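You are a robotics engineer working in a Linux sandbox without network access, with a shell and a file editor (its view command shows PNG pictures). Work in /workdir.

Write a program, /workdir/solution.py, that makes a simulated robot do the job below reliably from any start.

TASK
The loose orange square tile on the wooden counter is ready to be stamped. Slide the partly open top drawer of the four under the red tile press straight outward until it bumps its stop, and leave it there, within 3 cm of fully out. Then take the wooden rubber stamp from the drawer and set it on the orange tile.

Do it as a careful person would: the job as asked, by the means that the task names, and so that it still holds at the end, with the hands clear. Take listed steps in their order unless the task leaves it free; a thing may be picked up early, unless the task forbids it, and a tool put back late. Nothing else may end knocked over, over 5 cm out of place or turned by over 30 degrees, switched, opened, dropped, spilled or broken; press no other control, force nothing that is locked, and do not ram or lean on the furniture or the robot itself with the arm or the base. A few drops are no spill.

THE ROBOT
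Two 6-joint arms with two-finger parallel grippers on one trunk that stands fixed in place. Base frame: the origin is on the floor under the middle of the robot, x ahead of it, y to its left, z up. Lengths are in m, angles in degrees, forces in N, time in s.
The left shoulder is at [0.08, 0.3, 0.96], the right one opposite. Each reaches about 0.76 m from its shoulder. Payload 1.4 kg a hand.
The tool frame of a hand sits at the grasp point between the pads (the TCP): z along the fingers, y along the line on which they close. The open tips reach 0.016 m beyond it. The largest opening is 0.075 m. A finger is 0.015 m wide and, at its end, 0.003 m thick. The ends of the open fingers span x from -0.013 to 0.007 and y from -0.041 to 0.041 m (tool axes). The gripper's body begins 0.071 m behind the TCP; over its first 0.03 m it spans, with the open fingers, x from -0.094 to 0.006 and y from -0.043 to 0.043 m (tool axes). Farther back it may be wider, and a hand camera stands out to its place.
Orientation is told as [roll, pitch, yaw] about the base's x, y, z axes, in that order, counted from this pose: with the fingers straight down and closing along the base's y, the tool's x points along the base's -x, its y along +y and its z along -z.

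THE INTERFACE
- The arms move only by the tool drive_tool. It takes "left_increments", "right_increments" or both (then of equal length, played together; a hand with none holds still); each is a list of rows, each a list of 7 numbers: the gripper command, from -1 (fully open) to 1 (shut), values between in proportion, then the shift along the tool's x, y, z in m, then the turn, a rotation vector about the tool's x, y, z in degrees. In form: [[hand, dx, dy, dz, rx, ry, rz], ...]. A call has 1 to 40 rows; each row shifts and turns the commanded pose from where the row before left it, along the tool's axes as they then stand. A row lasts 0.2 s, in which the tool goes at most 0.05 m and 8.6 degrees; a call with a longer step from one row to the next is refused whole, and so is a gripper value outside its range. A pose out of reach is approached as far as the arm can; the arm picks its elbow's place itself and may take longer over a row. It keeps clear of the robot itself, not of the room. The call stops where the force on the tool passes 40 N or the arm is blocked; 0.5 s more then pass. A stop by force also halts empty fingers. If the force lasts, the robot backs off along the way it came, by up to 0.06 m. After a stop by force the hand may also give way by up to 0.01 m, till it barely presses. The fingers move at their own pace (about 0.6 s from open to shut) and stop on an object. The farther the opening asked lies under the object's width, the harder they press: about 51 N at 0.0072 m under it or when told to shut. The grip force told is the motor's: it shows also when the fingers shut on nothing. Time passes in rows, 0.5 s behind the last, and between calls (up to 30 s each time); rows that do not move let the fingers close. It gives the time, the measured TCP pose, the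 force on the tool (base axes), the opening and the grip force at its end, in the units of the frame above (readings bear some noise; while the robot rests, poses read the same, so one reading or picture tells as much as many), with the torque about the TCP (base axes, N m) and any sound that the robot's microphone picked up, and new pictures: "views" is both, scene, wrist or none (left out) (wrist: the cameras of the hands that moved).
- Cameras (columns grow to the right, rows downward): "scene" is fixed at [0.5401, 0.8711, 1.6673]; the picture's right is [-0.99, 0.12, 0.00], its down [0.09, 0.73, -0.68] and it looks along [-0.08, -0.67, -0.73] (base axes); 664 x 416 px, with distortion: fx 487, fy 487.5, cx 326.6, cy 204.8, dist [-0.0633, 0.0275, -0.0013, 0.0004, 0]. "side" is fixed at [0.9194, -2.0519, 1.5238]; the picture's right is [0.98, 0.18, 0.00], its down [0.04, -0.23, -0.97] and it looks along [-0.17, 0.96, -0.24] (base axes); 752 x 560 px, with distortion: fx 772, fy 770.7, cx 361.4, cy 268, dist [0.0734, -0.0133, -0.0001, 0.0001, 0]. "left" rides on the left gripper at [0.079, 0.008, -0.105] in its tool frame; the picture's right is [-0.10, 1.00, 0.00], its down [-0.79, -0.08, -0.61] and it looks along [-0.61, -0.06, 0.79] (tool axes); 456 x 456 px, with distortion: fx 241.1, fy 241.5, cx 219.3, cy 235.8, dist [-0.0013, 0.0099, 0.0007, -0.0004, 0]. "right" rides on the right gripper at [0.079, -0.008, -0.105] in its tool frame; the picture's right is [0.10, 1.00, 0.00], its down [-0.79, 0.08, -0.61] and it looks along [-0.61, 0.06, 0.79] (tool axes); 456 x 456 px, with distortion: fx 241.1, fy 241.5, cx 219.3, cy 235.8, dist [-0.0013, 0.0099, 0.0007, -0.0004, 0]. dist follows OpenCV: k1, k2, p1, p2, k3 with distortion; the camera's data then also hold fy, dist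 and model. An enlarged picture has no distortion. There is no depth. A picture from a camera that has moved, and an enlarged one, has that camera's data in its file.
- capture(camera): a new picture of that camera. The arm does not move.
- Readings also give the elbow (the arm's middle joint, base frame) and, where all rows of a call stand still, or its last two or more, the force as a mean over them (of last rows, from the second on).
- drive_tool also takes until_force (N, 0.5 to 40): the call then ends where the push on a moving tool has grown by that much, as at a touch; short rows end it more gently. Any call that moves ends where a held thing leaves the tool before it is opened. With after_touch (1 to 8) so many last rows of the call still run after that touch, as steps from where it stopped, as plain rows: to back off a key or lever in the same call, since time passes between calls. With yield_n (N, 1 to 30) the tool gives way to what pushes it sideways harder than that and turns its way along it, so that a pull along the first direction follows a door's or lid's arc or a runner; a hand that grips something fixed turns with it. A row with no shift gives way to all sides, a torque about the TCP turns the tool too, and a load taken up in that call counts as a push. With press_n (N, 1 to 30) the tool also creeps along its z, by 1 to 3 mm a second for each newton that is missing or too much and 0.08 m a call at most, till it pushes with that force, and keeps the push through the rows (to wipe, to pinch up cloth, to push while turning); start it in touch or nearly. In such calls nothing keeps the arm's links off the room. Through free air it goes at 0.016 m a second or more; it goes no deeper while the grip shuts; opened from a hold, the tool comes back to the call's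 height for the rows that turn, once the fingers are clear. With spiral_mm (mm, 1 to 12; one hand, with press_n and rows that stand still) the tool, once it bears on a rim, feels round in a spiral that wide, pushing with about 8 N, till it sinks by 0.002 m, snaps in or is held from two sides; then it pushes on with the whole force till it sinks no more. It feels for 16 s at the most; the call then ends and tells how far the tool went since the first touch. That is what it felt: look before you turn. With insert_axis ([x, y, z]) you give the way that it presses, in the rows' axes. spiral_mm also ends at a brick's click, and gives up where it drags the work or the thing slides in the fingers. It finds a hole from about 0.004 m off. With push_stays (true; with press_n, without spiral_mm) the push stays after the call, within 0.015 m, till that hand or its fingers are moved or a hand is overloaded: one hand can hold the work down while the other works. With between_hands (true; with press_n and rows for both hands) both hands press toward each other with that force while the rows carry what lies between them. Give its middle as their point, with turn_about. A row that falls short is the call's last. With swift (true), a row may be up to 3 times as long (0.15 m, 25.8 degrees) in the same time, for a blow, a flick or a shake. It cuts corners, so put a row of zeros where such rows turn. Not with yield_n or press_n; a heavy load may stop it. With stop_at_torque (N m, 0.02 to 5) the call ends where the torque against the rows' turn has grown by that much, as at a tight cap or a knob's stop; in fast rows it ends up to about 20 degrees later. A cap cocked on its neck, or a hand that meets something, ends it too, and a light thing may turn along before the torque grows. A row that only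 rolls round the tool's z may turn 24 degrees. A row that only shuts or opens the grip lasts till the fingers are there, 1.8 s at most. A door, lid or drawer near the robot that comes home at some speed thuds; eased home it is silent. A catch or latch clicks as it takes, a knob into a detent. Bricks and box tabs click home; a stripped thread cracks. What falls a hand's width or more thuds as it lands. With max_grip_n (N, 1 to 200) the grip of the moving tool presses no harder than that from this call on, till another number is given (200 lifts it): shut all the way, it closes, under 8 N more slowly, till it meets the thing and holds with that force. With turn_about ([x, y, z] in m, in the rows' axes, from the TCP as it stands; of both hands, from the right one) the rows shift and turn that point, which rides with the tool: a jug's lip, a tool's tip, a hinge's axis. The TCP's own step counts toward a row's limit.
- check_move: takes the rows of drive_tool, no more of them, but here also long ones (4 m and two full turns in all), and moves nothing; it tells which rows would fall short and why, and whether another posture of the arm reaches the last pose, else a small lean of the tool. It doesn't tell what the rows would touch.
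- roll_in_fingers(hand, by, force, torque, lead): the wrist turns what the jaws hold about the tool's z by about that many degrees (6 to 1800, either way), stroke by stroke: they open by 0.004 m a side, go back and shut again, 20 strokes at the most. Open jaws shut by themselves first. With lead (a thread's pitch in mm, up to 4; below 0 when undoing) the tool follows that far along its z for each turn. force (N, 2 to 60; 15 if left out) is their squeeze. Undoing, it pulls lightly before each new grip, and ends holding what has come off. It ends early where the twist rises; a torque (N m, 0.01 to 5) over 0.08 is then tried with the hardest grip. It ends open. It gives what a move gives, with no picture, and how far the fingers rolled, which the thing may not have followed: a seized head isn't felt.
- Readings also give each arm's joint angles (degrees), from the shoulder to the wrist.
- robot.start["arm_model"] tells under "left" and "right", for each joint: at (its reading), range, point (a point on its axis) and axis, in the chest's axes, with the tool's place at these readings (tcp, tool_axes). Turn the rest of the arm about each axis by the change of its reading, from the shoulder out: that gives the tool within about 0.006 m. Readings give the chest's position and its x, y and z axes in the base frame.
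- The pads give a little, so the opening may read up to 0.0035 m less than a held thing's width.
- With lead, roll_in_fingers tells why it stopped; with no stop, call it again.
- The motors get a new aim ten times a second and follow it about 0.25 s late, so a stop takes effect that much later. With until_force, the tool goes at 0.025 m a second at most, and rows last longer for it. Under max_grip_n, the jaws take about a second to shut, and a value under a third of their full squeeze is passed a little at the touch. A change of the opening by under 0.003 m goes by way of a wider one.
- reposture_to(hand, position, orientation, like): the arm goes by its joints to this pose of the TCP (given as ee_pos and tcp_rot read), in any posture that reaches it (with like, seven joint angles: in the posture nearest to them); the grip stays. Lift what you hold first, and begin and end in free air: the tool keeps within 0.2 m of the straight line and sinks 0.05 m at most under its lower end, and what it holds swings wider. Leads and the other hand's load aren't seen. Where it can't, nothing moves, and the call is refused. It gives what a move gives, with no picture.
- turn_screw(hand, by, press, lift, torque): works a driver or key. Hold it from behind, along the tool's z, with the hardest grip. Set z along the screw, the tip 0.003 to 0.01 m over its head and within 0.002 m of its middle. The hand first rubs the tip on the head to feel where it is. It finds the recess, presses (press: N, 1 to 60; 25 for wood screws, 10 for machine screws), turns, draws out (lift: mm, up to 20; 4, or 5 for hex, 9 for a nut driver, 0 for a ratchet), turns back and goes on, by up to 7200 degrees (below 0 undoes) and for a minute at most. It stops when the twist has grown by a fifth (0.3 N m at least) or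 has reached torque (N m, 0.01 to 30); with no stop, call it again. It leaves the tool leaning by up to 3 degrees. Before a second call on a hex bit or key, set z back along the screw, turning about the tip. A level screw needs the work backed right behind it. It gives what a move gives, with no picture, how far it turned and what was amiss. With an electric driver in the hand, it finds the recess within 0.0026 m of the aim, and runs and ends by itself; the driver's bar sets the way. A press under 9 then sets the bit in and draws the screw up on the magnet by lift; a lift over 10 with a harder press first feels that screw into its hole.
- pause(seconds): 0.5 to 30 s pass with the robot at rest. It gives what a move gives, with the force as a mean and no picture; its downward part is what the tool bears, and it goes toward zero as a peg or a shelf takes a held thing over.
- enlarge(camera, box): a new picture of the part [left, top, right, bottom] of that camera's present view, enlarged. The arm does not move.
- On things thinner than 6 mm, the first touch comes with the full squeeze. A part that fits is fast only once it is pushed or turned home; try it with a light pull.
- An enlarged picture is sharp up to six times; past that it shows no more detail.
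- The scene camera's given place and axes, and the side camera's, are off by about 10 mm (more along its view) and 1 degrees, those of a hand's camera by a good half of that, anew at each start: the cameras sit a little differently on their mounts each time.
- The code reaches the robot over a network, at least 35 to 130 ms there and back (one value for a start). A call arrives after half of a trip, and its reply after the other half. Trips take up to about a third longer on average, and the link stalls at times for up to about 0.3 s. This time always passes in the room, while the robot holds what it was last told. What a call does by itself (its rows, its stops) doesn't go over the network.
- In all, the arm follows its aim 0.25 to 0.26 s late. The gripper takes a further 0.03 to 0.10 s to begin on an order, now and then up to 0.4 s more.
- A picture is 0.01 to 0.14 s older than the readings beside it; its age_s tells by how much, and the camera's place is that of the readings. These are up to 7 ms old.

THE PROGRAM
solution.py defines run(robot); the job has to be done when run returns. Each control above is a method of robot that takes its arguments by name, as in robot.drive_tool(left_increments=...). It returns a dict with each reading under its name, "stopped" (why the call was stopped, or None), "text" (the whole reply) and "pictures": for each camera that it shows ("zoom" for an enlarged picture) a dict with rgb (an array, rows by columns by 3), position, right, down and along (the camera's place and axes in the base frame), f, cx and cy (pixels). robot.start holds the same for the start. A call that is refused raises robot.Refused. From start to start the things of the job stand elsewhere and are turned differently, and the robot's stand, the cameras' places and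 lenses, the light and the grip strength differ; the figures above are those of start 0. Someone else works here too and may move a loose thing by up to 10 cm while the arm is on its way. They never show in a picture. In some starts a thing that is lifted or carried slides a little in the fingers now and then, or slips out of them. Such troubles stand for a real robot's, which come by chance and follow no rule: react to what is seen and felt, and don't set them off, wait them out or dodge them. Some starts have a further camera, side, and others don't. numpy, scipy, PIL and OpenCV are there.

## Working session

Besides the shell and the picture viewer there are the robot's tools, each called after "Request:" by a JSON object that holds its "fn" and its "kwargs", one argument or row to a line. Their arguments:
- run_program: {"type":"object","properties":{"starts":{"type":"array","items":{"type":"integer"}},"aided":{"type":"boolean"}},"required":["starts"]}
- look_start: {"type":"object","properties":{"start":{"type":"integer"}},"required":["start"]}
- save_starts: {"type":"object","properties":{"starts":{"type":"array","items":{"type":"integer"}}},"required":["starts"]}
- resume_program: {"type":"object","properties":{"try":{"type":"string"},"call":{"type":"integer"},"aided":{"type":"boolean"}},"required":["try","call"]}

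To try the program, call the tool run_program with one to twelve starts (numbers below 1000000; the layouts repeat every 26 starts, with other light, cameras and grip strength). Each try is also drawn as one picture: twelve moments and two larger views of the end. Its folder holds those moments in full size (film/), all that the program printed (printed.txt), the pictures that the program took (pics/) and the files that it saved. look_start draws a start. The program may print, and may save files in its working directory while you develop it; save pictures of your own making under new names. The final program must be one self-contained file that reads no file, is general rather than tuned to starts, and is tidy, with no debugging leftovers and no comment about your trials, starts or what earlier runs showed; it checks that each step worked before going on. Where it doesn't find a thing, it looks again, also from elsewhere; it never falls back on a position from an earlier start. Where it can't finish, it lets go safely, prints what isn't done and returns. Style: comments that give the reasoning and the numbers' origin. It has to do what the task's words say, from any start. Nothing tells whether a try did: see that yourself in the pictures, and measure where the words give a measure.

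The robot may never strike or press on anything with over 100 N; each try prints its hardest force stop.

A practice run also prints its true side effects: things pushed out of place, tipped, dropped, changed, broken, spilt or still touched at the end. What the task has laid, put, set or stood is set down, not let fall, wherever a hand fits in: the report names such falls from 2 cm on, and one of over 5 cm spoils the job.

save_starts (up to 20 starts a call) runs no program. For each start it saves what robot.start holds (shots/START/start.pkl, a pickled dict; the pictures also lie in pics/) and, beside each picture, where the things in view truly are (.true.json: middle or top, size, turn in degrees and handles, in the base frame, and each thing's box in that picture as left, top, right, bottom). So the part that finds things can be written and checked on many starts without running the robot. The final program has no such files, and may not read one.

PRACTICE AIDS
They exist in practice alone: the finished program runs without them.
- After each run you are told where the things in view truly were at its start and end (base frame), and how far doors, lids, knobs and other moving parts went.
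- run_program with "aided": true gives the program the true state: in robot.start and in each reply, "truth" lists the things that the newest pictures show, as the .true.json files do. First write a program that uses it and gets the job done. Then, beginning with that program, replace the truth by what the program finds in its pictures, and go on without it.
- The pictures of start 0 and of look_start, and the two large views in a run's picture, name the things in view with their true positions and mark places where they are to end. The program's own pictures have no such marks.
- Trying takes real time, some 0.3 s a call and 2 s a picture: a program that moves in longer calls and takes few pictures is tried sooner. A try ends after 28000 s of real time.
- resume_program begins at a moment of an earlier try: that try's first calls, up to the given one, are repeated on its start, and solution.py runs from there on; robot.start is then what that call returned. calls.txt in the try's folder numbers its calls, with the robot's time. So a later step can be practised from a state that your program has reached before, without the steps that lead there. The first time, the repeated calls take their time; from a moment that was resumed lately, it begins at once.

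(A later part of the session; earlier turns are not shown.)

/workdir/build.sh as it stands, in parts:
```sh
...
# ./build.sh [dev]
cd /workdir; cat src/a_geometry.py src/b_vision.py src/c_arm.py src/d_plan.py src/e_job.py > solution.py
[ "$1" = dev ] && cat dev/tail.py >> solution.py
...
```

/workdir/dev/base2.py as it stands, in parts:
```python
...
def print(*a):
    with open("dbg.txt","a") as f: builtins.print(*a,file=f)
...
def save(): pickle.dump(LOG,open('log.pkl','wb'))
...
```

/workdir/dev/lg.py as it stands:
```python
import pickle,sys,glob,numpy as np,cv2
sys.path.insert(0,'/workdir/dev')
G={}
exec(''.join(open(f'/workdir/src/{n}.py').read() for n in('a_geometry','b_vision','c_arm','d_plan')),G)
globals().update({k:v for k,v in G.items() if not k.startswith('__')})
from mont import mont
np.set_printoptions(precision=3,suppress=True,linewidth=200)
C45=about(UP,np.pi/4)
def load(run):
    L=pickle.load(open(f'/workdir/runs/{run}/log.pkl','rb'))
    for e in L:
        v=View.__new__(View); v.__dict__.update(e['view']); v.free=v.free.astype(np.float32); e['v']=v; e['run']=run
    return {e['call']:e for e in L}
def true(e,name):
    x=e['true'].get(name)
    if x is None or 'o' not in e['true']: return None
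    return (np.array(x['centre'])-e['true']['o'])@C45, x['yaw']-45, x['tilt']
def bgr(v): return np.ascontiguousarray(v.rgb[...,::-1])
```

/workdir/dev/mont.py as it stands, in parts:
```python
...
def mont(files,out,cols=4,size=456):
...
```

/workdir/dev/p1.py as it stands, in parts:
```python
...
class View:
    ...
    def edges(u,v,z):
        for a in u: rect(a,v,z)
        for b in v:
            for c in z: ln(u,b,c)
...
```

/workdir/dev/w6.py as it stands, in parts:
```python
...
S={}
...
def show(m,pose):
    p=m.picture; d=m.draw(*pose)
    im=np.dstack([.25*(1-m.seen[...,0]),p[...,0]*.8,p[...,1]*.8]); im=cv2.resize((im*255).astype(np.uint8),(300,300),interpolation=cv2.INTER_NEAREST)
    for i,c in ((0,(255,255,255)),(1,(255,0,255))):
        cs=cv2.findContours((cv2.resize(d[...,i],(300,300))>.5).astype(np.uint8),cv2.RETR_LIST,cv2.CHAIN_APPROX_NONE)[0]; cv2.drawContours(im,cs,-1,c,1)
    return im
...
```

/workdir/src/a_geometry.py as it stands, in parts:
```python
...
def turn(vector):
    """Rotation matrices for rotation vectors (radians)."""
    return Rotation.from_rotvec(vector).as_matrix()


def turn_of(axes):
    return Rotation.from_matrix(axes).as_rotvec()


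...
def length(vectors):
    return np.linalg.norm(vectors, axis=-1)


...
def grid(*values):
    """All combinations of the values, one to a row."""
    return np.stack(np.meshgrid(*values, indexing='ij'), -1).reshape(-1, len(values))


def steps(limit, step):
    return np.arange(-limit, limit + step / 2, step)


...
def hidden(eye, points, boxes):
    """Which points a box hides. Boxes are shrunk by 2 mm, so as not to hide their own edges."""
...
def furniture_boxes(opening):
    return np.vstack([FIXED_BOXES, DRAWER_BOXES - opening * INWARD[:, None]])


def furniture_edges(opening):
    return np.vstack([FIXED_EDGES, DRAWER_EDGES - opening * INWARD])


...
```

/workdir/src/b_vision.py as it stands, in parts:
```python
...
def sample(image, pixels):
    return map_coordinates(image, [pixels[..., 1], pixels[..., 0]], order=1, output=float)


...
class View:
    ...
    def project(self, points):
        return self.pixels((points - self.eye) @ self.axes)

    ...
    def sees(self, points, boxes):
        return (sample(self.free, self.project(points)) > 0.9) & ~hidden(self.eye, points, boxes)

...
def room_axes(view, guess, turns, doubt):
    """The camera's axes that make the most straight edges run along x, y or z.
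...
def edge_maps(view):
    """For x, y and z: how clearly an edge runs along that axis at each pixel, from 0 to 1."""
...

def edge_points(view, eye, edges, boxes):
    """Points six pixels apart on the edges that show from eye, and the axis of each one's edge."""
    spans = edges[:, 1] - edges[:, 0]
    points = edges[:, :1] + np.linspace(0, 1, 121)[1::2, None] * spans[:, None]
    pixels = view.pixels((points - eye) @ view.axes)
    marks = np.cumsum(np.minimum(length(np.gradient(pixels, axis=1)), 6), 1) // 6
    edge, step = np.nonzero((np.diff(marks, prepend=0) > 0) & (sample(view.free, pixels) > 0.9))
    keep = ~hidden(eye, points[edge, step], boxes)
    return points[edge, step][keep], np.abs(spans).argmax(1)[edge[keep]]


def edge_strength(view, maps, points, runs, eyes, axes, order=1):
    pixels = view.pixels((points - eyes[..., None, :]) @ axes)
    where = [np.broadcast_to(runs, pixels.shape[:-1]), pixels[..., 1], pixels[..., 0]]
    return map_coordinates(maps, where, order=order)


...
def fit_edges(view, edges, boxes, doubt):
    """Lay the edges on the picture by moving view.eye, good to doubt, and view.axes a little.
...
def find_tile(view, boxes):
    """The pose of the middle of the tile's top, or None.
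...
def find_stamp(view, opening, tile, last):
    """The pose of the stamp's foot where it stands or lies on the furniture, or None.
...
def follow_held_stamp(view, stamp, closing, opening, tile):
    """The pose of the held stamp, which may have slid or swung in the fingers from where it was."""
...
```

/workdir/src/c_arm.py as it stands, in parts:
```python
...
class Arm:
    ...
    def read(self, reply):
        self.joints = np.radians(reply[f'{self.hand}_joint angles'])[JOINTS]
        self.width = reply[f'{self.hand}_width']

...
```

```bash
cd /workdir && cat dev/w6.py; cat dev/mont.py
```

```text
from w5 import *
import time
def setcast(es):
    c={}
    for e in es:
        v=e['v']; h=e.get('hand') or e['tag'][0]; v.cast=np.zeros(2)
        if c.get(h) is None: c[h]=colour_cast(v,furniture_boxes(e['opening']))
        if c[h] is not None: v.cast=c[h]
S={}
_fit=StampMatch.fit
def fit(s,*a,**k):
    r=_fit(s,*a,**k); S.setdefault('all',[]).append((r[0],r[1],s)); return r
StampMatch.fit=fit
def show(m,pose):
    p=m.picture; d=m.draw(*pose)
    im=np.dstack([.25*(1-m.seen[...,0]),p[...,0]*.8,p[...,1]*.8]); im=cv2.resize((im*255).astype(np.uint8),(300,300),interpolation=cv2.INTER_NEAREST)
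    for i,c in ((0,(255,255,255)),(1,(255,0,255))):
        cs=cv2.findContours((cv2.resize(d[...,i],(300,300))>.5).astype(np.uint8),cv2.RETR_LIST,cv2.CHAIN_APPROX_NONE)[0]; cv2.drawContours(im,cs,-1,c,1)
    return im
def test(e,ims=None):
    v=e['v']; B=furniture_boxes(e['opening']); t=find_tile(v,B); tt=true(e,'terracotta tile')
    txt=' T'+('None' if t is None else str(((t[0]-tt[0])[:2]*1000).round().astype(int)))
    if e['opening']>.4 and e.get('load') is None:
        S['all']=[]; t0=time.time(); r=find_stamp(v,e['opening'],(tt[0],about(UP,np.radians(tt[1]))),None); ts=true(e,'rubber stamp')
        ov=sorted(S['all'],key=lambda x:-x[0]); wrong=[o for o,p,m in ov if p[1][2,2]<.9 or length(p[0]+.0355*UP-ts[0])>.02]
        txt+=' S'+('None' if r is None else str(((r[0]+.0355*r[1][:,2]-ts[0])*1000).round().astype(int))+'%d'%((np.degrees(turn_of(r[1])[2])-ts[1]+90)%180-90)+('' if r[1][2,2]>.9 else 'LYING'))
        txt+=' %.2f/%.2f %.1fs'%(ov[0][0] if ov else 0,max(wrong+[0]),time.time()-t0)
        if ims is not None and ov: ims.append(show(ov[0][2],ov[0][1]))
    return txt
if __name__=='__main__':
    D=old()
    for s in sorted({e['s'] for e in D}):
        es=[e for e in D if e['s']==s]; setcast(es)
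        print(s,*('|'+e['tag']+test(e) for e in es if e['tag']!='R1'))
    ims=[]
    for run in ('010_start2','010_start4','010_start9'):
        L=load(run); setcast(L.values())
        for c,e in L.items():
            if e['hand']=='left': print(run,c,test(e,ims))
    mont(ims,'v.png',6,300)
import cv2,numpy as np,sys,glob,os
def mont(files,out,cols=4,size=456):
    ims=[]
    for f in files:
        im=cv2.imread(f) if isinstance(f,str) else f
        s=size/max(im.shape[:2]); im=cv2.resize(im,None,fx=s,fy=s,interpolation=cv2.INTER_AREA if s<1 else cv2.INTER_CUBIC)
        c=np.zeros((size,size,3),np.uint8); c[:im.shape[0],:im.shape[1]]=im[:size,:size]
        if isinstance(f,str): cv2.putText(c,'/'.join(f.split('/')[-3::2])[:-4],(3,14),0,0.5,(0,255,0),1)
        ims.append(c)
    while len(ims)%cols: ims.append(ims[0]*0)
    cv2.imwrite(out,np.vstack([np.hstack(ims[i:i+cols]) for i in range(0,len(ims),cols)]))
if __name__=='__main__': mont(sys.argv[3:],'/workdir/dev/v.png',int(sys.argv[1]),int(sys.argv[2]))
```

```bash
cd /workdir/dev && cat > w9.py <<'E'
"""w9.py RUN:call,... : edges + stamp fits, without truth"""
from w6 import *
ims=[]
for a in sys.argv[1:]:
    run,cs=a.split(':'); L=load(run)
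    for c in map(int,cs.split(',')):
        e=L[c]; v=e['v']; im=bgr(v).copy()
        for ed in furniture_edges(e['opening']):
            p=np.linspace(*ed,60); p=p[v.sees(p,furniture_boxes(e['opening']))]
            for q in v.project(p): cv2.circle(im,tuple(q.round().astype(int)),0,(0,255,0))
        ims.append(im); S['all']=[]
        t=find_tile(v,furniture_boxes(e['opening'])) or e['tile']
        if e['load'] is None: r=find_stamp(v,e['opening'],t,e['stamp'])
        else:
            p,R=e['pose']; r=follow_held_stamp(v,(p+R@e['load'][0],R@e['load'][1]),R[:,1],e['opening'],t)
        ov=sorted(S['all'],key=lambda x:-x[0])
        print(run,c,v.eye,[('%.2f'%o,(p[0]+.0355*p[1][:,2]).round(3).tolist(),round(np.degrees(np.arccos(min(1,p[1][2,2]))))) for o,p,m in ov[:5]])
        for o,p,m in ov[:2]: ims.append(show(m,p))
        while len(ims)%3: ims.append(im*0)
mont(ims,'v.png',6,320)
E
python w9.py 014_start117:42,47,56,60,70 014_start124:64
```

```text
014_start117 42 [-0.079  0.055  1.003] [('0.86', [-0.026, 0.067, 0.794], 0), ('0.86', [-0.026, 0.067, 0.794], 0), ('0.43', [-0.009, 0.071, 0.773], 90)]
014_start117 47 [-0.061  0.06   0.965] [('0.81', [-0.024, 0.067, 0.794], 0), ('0.81', [-0.024, 0.067, 0.794], 0), ('0.41', [-0.009, 0.071, 0.773], 90)]
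014_start117 56 [-0.051  0.057  0.962] [('0.87', [-0.045, 0.077, 0.81], 26), ('0.87', [-0.043, 0.073, 0.809], 16), ('0.87', [-0.043, 0.071, 0.808], 13), ('0.85', [-0.037, 0.066, 0.809], 16), ('0.84', [-0.037, 0.066, 0.808], 15)]
014_start117 60 [-0.004  0.235  1.126] [('0.88', [0.049, 0.214, 0.983], 8), ('0.82', [0.056, 0.221, 0.985], 22), ('0.68', [0.039, 0.214, 0.986], 31), ('0.58', [0.048, 0.239, 1.002], 88), ('0.53', [0.032, 0.213, 0.995], 63)]
014_start117 70 [-0.102  0.378  1.138] [('0.81', [0.076, 0.194, 0.956], 0), ('0.81', [0.076, 0.194, 0.956], 0), ('0.64', [0.084, 0.188, 0.935], 90), ('0.62', [0.077, 0.191, 0.94], 107)]
014_start124 64 [-0.099  0.326  1.132] [('0.82', [0.085, 0.148, 0.935], 90), ('0.69', [0.07, 0.161, 0.956], 0), ('0.69', [0.07, 0.161, 0.956], 0), ('0.44', [0.084, 0.148, 0.94], 107)]
```

View /workdir/dev/v.png

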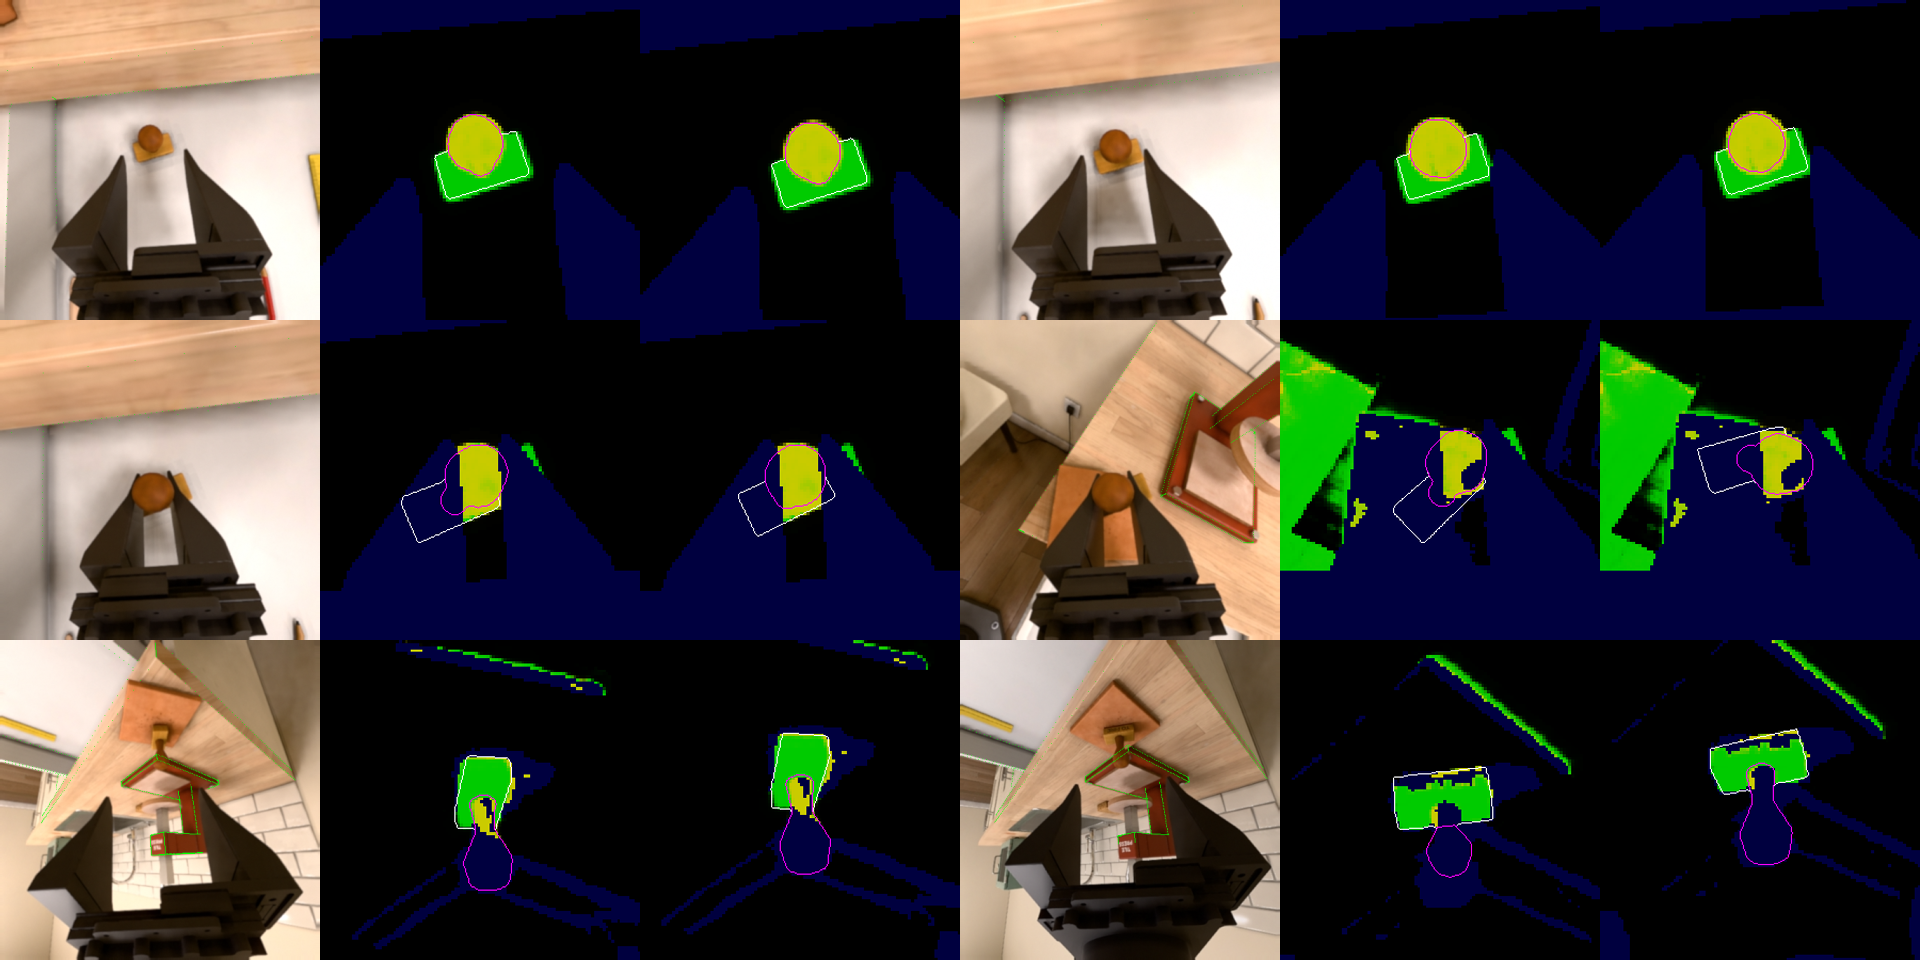

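```bash
cd /workdir/dev && cat > x4.py <<'E'
from lg import *
L=load('014_start117')
ims=[]
for c in (42,47,56):
    e=L[c]; v=e['v']
    for k,(eye,axes) in enumerate([v.exp,(v.eye,v.axes)]):
        v.eye,v.axes=eye,axes
        im=cv2.resize(bgr(v),None,fx=2,fy=2,interpolation=cv2.INTER_CUBIC)
        p,r=edge_points(v,v.eye,furniture_edges(e['opening']),furniture_boxes(e['opening']))
        print(c,k,eye,len(p),np.bincount(r))
        for q in v.project(p): cv2.circle(im,tuple((2*q+.5).round().astype(int)),2,(0,160,0),-1)
        ims.append(im)
mont(ims[0::2]+ims[1::2],'v.png',3,640)
E
python x4.py; grep -E "look|plan_grip" ../runs/014_start117/dbg.txt | cut -c1-100
```

```text
42 0 [-0.079  0.067  0.994] 123 [44 77  2]
42 1 [-0.079  0.055  1.003] 127 [46 81]
47 0 [-0.061  0.06   0.965] 92 [23 67  2]
47 1 [-0.061  0.06   0.965] 92 [23 67  2]
56 0 [-0.057  0.06   0.97 ] 90 [22 68]
56 1 [-0.051  0.057  0.962] 88 [22 66]
 16.6  look r #12 fit 0.61 d [0 1 0] mm 0.1 deg op 0.098 
 18.4  look l #14 fit 0.53 d [-25  13  -2] mm 3.7 deg op  
 26.8   look r #18 fit 0.64 d [-1 -2  3] mm 0.8 deg op 0.100 
 30.2   look r #21 fit 0.66 d [-1  0  0] mm 0.1 deg op  
 59.8  look r #32 fit 0.62 d [ 0 -4  0] mm 0.5 deg op 0.474 
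 61.5  look r #34 fit 0.62 d [0 0 0] mm 0.1 deg op  
 66.4   look l #37 fit 0.59 d [2 2 7] mm 1.0 deg op  
 68.8   plan_grip az -0 dip 45 roll 180 slant 0 gap 0.034 q [  29.   79.   33.   52.  134. -112.] 
 80.7   look l #42 fit 0.56 d [  0 -11   9] mm 0.7 deg op  
 85.9   look l #47 fit 0.55 d [0 0 0] mm 0.0 deg op  
 96.6  look l #56 fit 0.55 d [ 6 -2 -8] mm 0.3 deg op  
105.8   look l #60 fit 0.63 d [-4 10 -2] mm 0.5 deg op  
126.4   look l #70 fit 0.61 d [1 2 1] mm 0.7 deg op  
128.5  look r #72 fit 0.62 d [ 1 -1  1] mm 0.2 deg op 0.474 
```

View /workdir/dev/v.png

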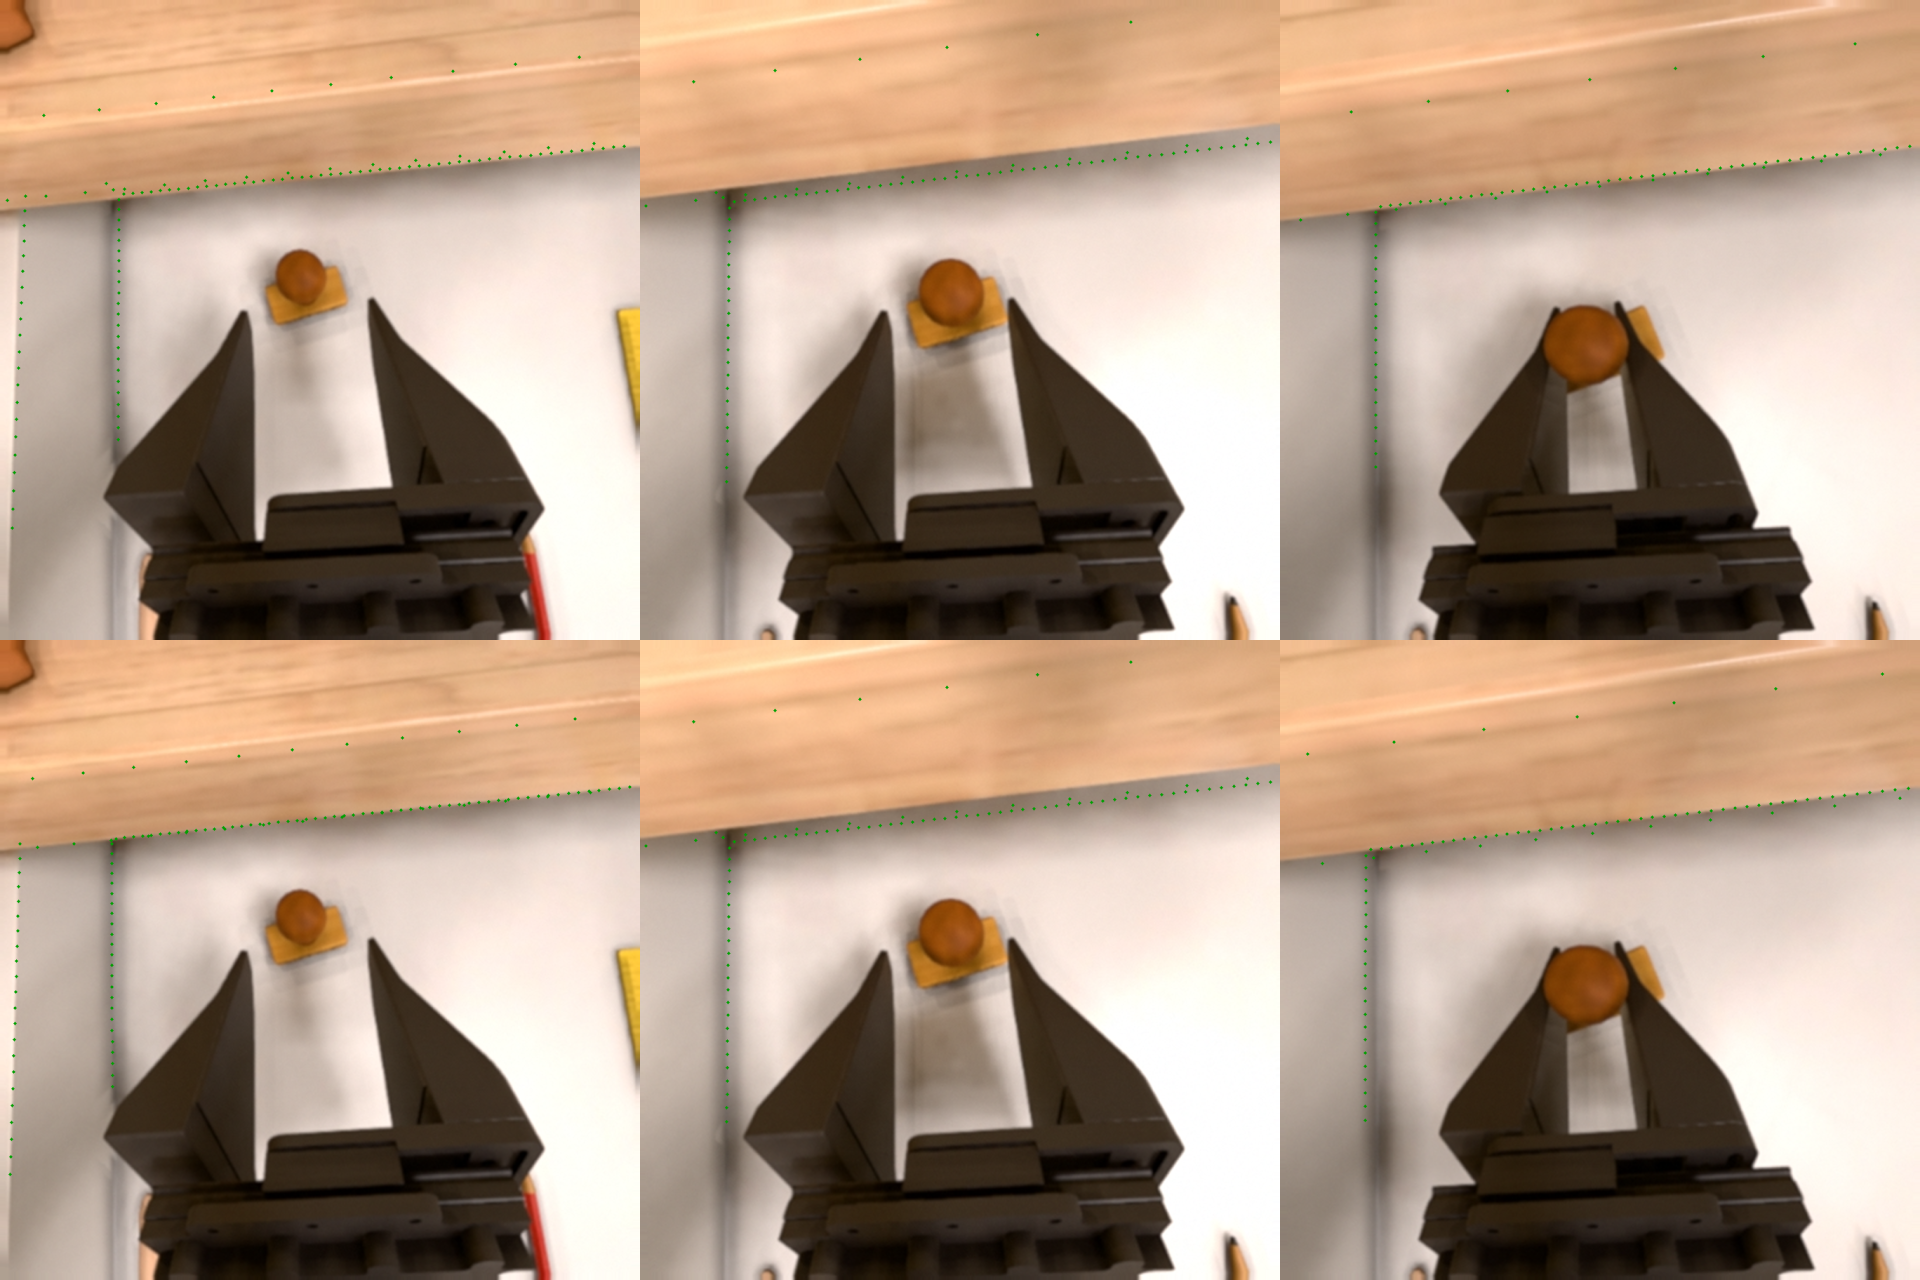

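```bash
cd /workdir && cp src/b_vision.py dev/b_old.py && python - <<'E'
p='src/b_vision.py'; s=open(p).read()
old=s[s.index('def edge_points('):s.index('def edge_strength(')]
new='''def edge_points(view, eye, edges, boxes):
    """Points six pixels apart on the edges that show from eye, and the axis of each one's edge."""
    spans = edges[:, 1] - edges[:, 0]
    points = edges[:, :1] + np.linspace(0, 1, 601)[1::2, None] * spans[:, None]
    pixels = view.pixels((points - eye) @ view.axes)
    marks = np.cumsum(np.minimum(length(np.gradient(pixels, axis=1)), 6), 1) // 6
    edge, step = np.nonzero(np.diff(marks, prepend=0) > 0)
    points, runs = points[edge, step], np.abs(spans).argmax(1)[edge]
    keep = sample(view.free, pixels[edge, step]) > 0.9
    # An edge that barely shows past a nearer one would be matched to that one, which is stronger.
    for shift in 0.012 * np.vstack([np.eye(3), -np.eye(3)]):
        keep[keep] = ~hidden(eye + shift, points[keep], boxes)
    return points[keep], runs[keep]


'''
s=s.replace(old,new); open(p,'w').write(s)
E
cd dev && cat > x5.py <<'E'
import lg
from lg import *
import time
src=open('b_old.py').read(); O={}; exec(open('../src/a_geometry.py').read()+src,O)
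rng=np.random.default_rng(0)
ST=turn(grid(*[steps(0.04, 0.01)] * 3))
res={0:[],1:[]}
for run in sys.argv[1:]:
    L=load(run)
    for c,e in L.items():
        if e['hand']!='left' or e['opening']<.4: continue
        v=e['v']; m,ma=e['mount']; base=v.eye,v.axes; tcp=lambda eye,axes:eye-axes@ma.T@m
        E,B=furniture_edges(e['opening']),furniture_boxes(e['opening'])
        out=''
        P=[(rng.normal(0,.004,3),rng.normal(0,.006,3)) for i in range(4)]
        for k,F in enumerate((O['fit_edges'],fit_edges)):
            R=[]
            for d,r in P:
                v.eye=base[0]+d; v.axes=room_axes(v,turn(r)@base[1],ST,0.015)
                f=F(v,E,B,0.006); R.append([*(tcp(v.eye,v.axes)-tcp(*base))*1000,f])
            R=np.array(R); sp=length(R[:,:3]-R[:,:3].mean(0)).mean(); res[k].append(sp)
            out+=' | %s sp %.1f f %.2f'%(R[:,:3].mean(0).round().astype(int),sp,R[:,3].mean())
        if max(res[0][-1],res[1][-1])>1.5 or length(R[:,:3].mean(0))>3: print(run[4:],c,out,flush=True)
print([np.mean(r) for r in res.values()],len(res[0]))
E
(OMP_NUM_THREADS=1 python x5.py 014_start117 014_start124 014_start123 014_start121 011_start2 > o1.txt &  OMP_NUM_THREADS=1 python x5.py 011_start4 011_start8 011_start15 012_start26 012_start27 > o2.txt; wait); cat o1.txt o2.txt
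```

```text
start117 42  | [-1 -3  2] sp 2.8 f 0.55 | [-3 -5  5] sp 0.5 f 0.54
start117 47  | [-8 -5 -4] sp 6.3 f 0.52 | [-6 -1  1] sp 6.6 f 0.49
start117 56  | [1 0 2] sp 4.6 f 0.41 | [-3  4  0] sp 9.0 f 0.53
start124 41  | [-1 -2  2] sp 6.2 f 0.63 | [ 1  1 -1] sp 0.8 f 0.62
start124 51  | [-7 -2  2] sp 2.6 f 0.60 | [-5  3 -5] sp 6.0 f 0.60
start123 54  | [-4  0  0] sp 1.5 f 0.59 | [-1 -1 -2] sp 5.8 f 0.57
start121 41  | [ 1  3 -1] sp 3.9 f 0.42 | [-4  3  1] sp 3.6 f 0.58
start121 46  | [-1  1  3] sp 5.2 f 0.00 | [-6  2  1] sp 3.9 f 0.54
start121 52  | [ 2  2 -2] sp 6.0 f 0.00 | [-4  2 -1] sp 4.1 f 0.55
start2 30  | [ 1 -1  3] sp 5.0 f 0.31 | [-4 -1  4] sp 4.7 f 0.68
start2 32  | [-1 -2  2] sp 6.3 f 0.00 | [-7 -4  4] sp 3.5 f 0.67
start2 37  | [0 3 1] sp 6.2 f 0.00 | [-5  3  3] sp 5.7 f 0.65
start2 51  | [-1  0  1] sp 1.3 f 0.60 | [-1  0  0] sp 1.9 f 0.59
start2 53  | [-1  3  0] sp 3.4 f 0.65 | [1 3 0] sp 3.4 f 0.65
start2 76  | [-4 -2  1] sp 4.7 f 0.49 | [-4 -3  1] sp 6.6 f 0.48
start2 79  | [-3 -2 -1] sp 3.2 f 0.52 | [-3 -2 -1] sp 2.7 f 0.53
start2 82  | [ 0 -2  0] sp 2.3 f 0.48 | [ 0 -2  0] sp 2.4 f 0.49
start2 85  | [-1  1  0] sp 2.2 f 0.48 | [-5  1  1] sp 1.4 f 0.48
start2 91  | [-1  0  0] sp 1.9 f 0.57 | [1 0 0] sp 1.0 f 0.57
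start2 108  | [1 0 0] sp 1.0 f 0.69 | [1 0 0] sp 1.5 f 0.65
[np.float64(1.917890299586844), np.float64(1.9135860860978646)] 51
start4 29  | [ 0 -1 -1] sp 2.0 f 0.65 | [0 0 0] sp 1.2 f 0.63
start4 31  | [2 2 3] sp 6.7 f 0.00 | [-3  2  0] sp 4.3 f 0.63
start4 41  | [-2  5  2] sp 5.6 f 0.00 | [-1  4  0] sp 6.1 f 0.60
start8 27  | [1 0 0] sp 1.6 f 0.64 | [2 0 0] sp 1.3 f 0.62
start8 31  | [0 1 0] sp 1.9 f 0.67 | [0 1 1] sp 2.5 f 0.66
start8 34  | [0 0 0] sp 0.6 f 0.68 | [ 0  1 -1] sp 4.5 f 0.65
start8 39  | [-3 -2 -4] sp 3.9 f 0.00 | [ 3 -2 -2] sp 2.9 f 0.64
start8 42  | [ 1 -1  2] sp 2.0 f 0.50 | [1 0 2] sp 2.1 f 0.51
start8 56  | [-2  1  0] sp 2.3 f 0.65 | [1 1 1] sp 1.9 f 0.64
start8 58  | [ 1 -3  0] sp 4.8 f 0.67 | [ 1 -3  0] sp 4.8 f 0.63
start15 31  | [-6  0  0] sp 1.2 f 0.54 | [-2  1 -2] sp 1.9 f 0.54
start15 51  | [1 0 0] sp 2.3 f 0.60 | [2 1 0] sp 2.7 f 0.63
start15 53  | [3 0 0] sp 0.7 f 0.55 | [4 0 0] sp 0.3 f 0.55
start15 58  | [0 1 0] sp 2.6 f 0.54 | [ 3  1 -1] sp 2.1 f 0.53
start15 71  | [0 0 0] sp 1.7 f 0.60 | [1 0 0] sp 2.9 f 0.62
start15 73  | [-2  0  0] sp 1.8 f 0.55 | [-1  1 -1] sp 2.0 f 0.55
start15 83  | [-3  0  0] sp 1.8 f 0.60 | [ 3 -2 -1] sp 3.1 f 0.58
start15 96  | [1 1 0] sp 1.9 f 0.54 | [ 0 -1 -1] sp 3.4 f 0.54
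start15 101  | [-3  0  0] sp 2.0 f 0.54 | [1 0 0] sp 0.3 f 0.55
start26 27  | [0 3 0] sp 1.8 f 0.64 | [0 4 1] sp 1.8 f 0.62
start26 30  | [ 0 -1  0] sp 1.1 f 0.64 | [0 0 0] sp 1.7 f 0.65
start26 32  | [-3  2  1] sp 5.3 f 0.00 | [-3  3 -2] sp 4.2 f 0.61
start26 42  | [-3  0 -2] sp 3.5 f 0.00 | [-1 -3 -4] sp 1.8 f 0.63
start27 32  | [-1  3  0] sp 4.4 f 0.65 | [0 2 0] sp 4.8 f 0.64
start27 38  | [-3 -1  0] sp 3.1 f 0.61 | [-1 -1 -1] sp 3.3 f 0.60
[np.float64(1.745629814293885), np.float64(1.7755300372794947)] 47
```

```bash
cd /workdir/dev && cat > x4.py <<'E'
from lg import *
ST=turn(grid(*[steps(0.04, 0.01)] * 3))
ims=[]
for a in sys.argv[1:]:
  run,cs=a.split(':'); L=load(run)
  for c in map(int,cs.split(',')):
    e=L[c]; v=e['v']; E,B=furniture_edges(e['opening']),furniture_boxes(e['opening'])
    v.eye,v.axes=v.exp
    v.axes=room_axes(v,v.axes,ST,0.015); f=fit_edges(v,E,B,0.006)
    im=cv2.resize(bgr(v),None,fx=2,fy=2,interpolation=cv2.INTER_CUBIC)
    p,r=edge_points(v,v.eye,E,B)
    st=find_stamp(v,e['opening'],e['tile'],e['stamp']) if e['load'] is None else None
    print(c,v.eye,(v.eye-v.exp[0])*1000,np.degrees(turn_of(v.axes@v.exp[1].T)),len(p),np.bincount(r),f,st and st[0],true(e,'rubber stamp'))
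    for q in v.project(p): cv2.circle(im,tuple((2*q+.5).round().astype(int)),1,(0,160,0),-1)
    ims.append(im[:456])
    ims.append(cv2.resize((edge_maps(v).transpose(1,2,0)*255).astype(np.uint8),None,fx=2,fy=2)[:456])
cv2.imwrite('v.png',np.vstack([np.hstack(ims[i:i+2]) for i in range(0,len(ims),2)]))
E
python x4.py 014_start117:42,47,56; python - <<'E'
import json,glob,numpy as np
for f in glob.glob('/workdir/shots/13/**/*.true.json',recursive=True)[:4]:
    t=json.load(open(f)); t=t['things'] if isinstance(t,dict) else t
    print([ (x['name'],x['centre']) for x in t if 'stamp' in x['name']])
E
grep -h "spot_stamp True" ../runs/*_start13/dbg.txt | head -3
```

```text
42 [-0.073  0.064  0.993] [ 5.814 -2.119 -0.521] [ 0.18   0.777 -0.241] 190 [ 67 123] 0.55259186 [-0.024  0.076  0.759] None
47 [-0.064  0.052  0.966] [-3.232 -7.892  0.829] [-0.054  0.225 -0.238] 122 [37 85] 0.52571166 [-0.028  0.059  0.759] None
56 [-0.058  0.06   0.969] [-0.265  0.48  -0.651] [0.237 0.076 0.06 ] 125 [29 96] 0.51772547 None None
[]
[]
[]
[]
```

View /workdir/dev/v.png

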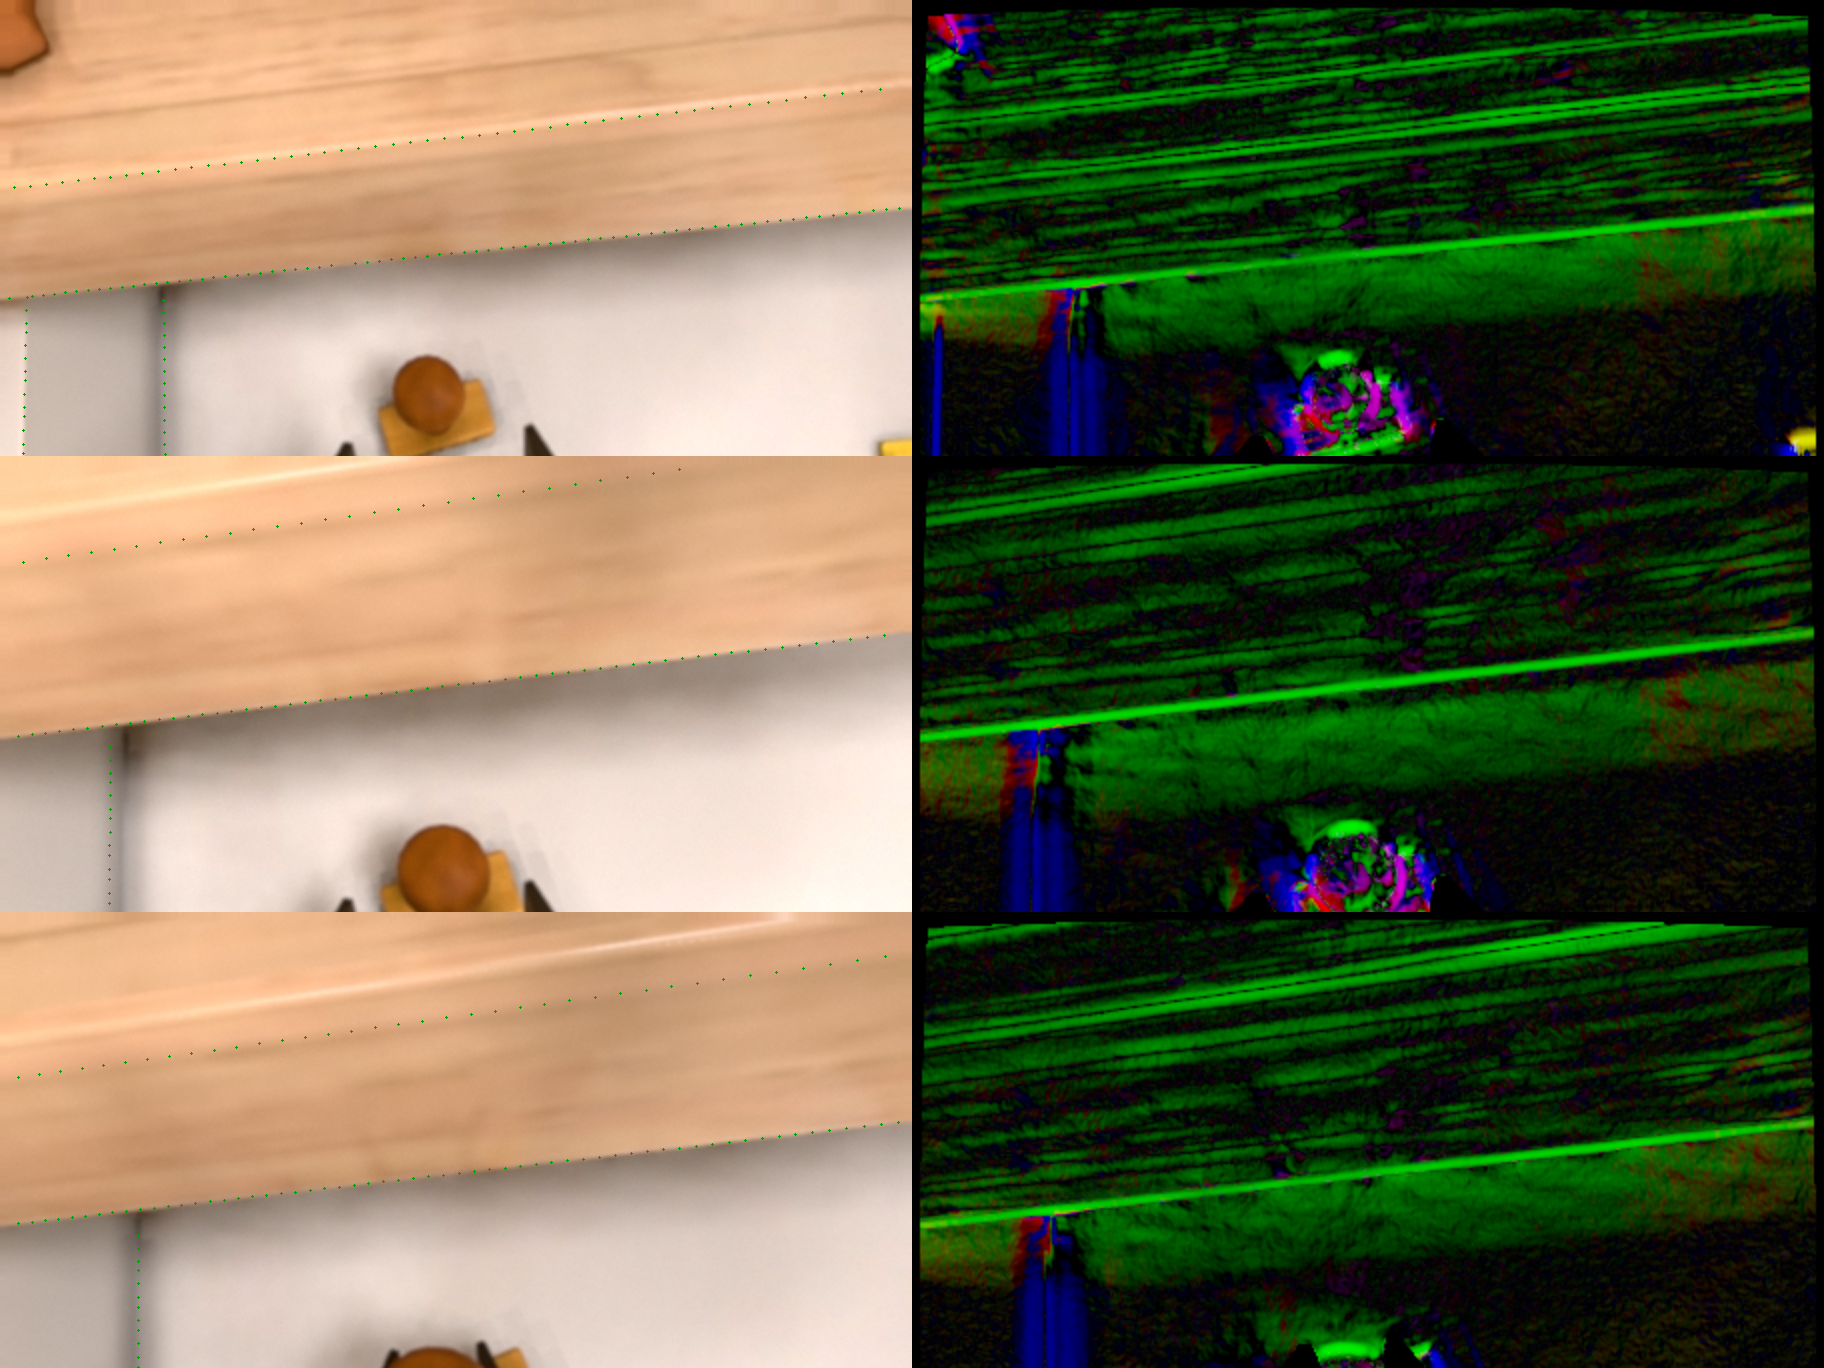

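```bash
cd /workdir/dev && cat > x6.py <<'E'
from lg import *
rng=np.random.default_rng(0)
ST=turn(grid(*[steps(0.04, 0.01)] * 3))
rows=[]
for run in sys.argv[2:]:
    L=load(run)
    for c,e in L.items():
        v=e['v']; m,ma=e['mount']; base=v.eye,v.axes; tcp=lambda eye,axes:eye-axes@ma.T@m
        E,B=furniture_edges(e['opening']),furniture_boxes(e['opening'])
        n=np.array([len(edge_points(v,v.eye,x[None],B)[0]) for x in E])
        R=[]
        for i in range(4):
            v.eye=base[0]+rng.normal(0,.004,3); v.axes=room_axes(v,turn(rng.normal(0,.006,3))@base[1],ST,0.015)
            f=fit_edges(v,E,B,0.006); R.append([*(tcp(v.eye,v.axes)-tcp(*base))*1000,f])
        R=np.array(R); sp=length(R[:,:3]-R[:,:3].mean(0)).mean()
        rows.append((n.sum(),(n>=4).sum(),sp,length(R[:,:3].mean(0)),R[:,3].mean(),e['hand']=='left'))
np.save(sys.argv[1],rows)
E
(OMP_NUM_THREADS=1 python x6.py n1 014_start117 014_start124 014_start123 014_start121 011_start2 014_start125 &  OMP_NUM_THREADS=1 python x6.py n2 011_start4 011_start8 011_start15 012_start26 012_start27 014_start118; wait); python - <<'E'
import numpy as np
r=np.vstack([np.load('n1.npy'),np.load('n2.npy')])
for lo,hi in ((0,4),(4,6),(6,8),(8,10),(10,12),(12,15),(15,20),(20,30),(30,99)):
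    k=(r[:,1]>=lo)&(r[:,1]<hi)
    if k.any(): print(lo,hi,k.sum(),'left',int(r[k,5].sum()),'pts %d-%d'%(r[k,0].min(),r[k,0].max()),'spread mean %.1f max %.1f'%(r[k,2].mean(),r[k,2].max()),'shift %.1f'%r[k,3].mean(),'fmin %.2f'%r[k,4].min())
E
```

```text
0 4 13 left 13 pts 93-151 spread mean 3.5 max 6.7 shift 5.5 fmin 0.50
4 6 8 left 8 pts 165-221 spread mean 1.7 max 6.0 shift 2.3 fmin 0.51
6 8 6 left 6 pts 224-230 spread mean 2.3 max 6.3 shift 2.4 fmin 0.51
8 10 21 left 21 pts 193-294 spread mean 2.3 max 6.7 shift 2.0 fmin 0.52
10 12 19 left 19 pts 185-302 spread mean 2.0 max 7.0 shift 1.7 fmin 0.49
12 15 21 left 21 pts 188-370 spread mean 1.0 max 2.8 shift 1.2 fmin 0.48
15 20 18 left 18 pts 162-366 spread mean 0.7 max 1.4 shift 0.8 fmin 0.56
20 30 56 left 7 pts 348-762 spread mean 0.9 max 2.9 shift 0.7 fmin 0.50
30 99 33 left 11 pts 479-814 spread mean 1.1 max 1.8 shift 1.0 fmin 0.48
```

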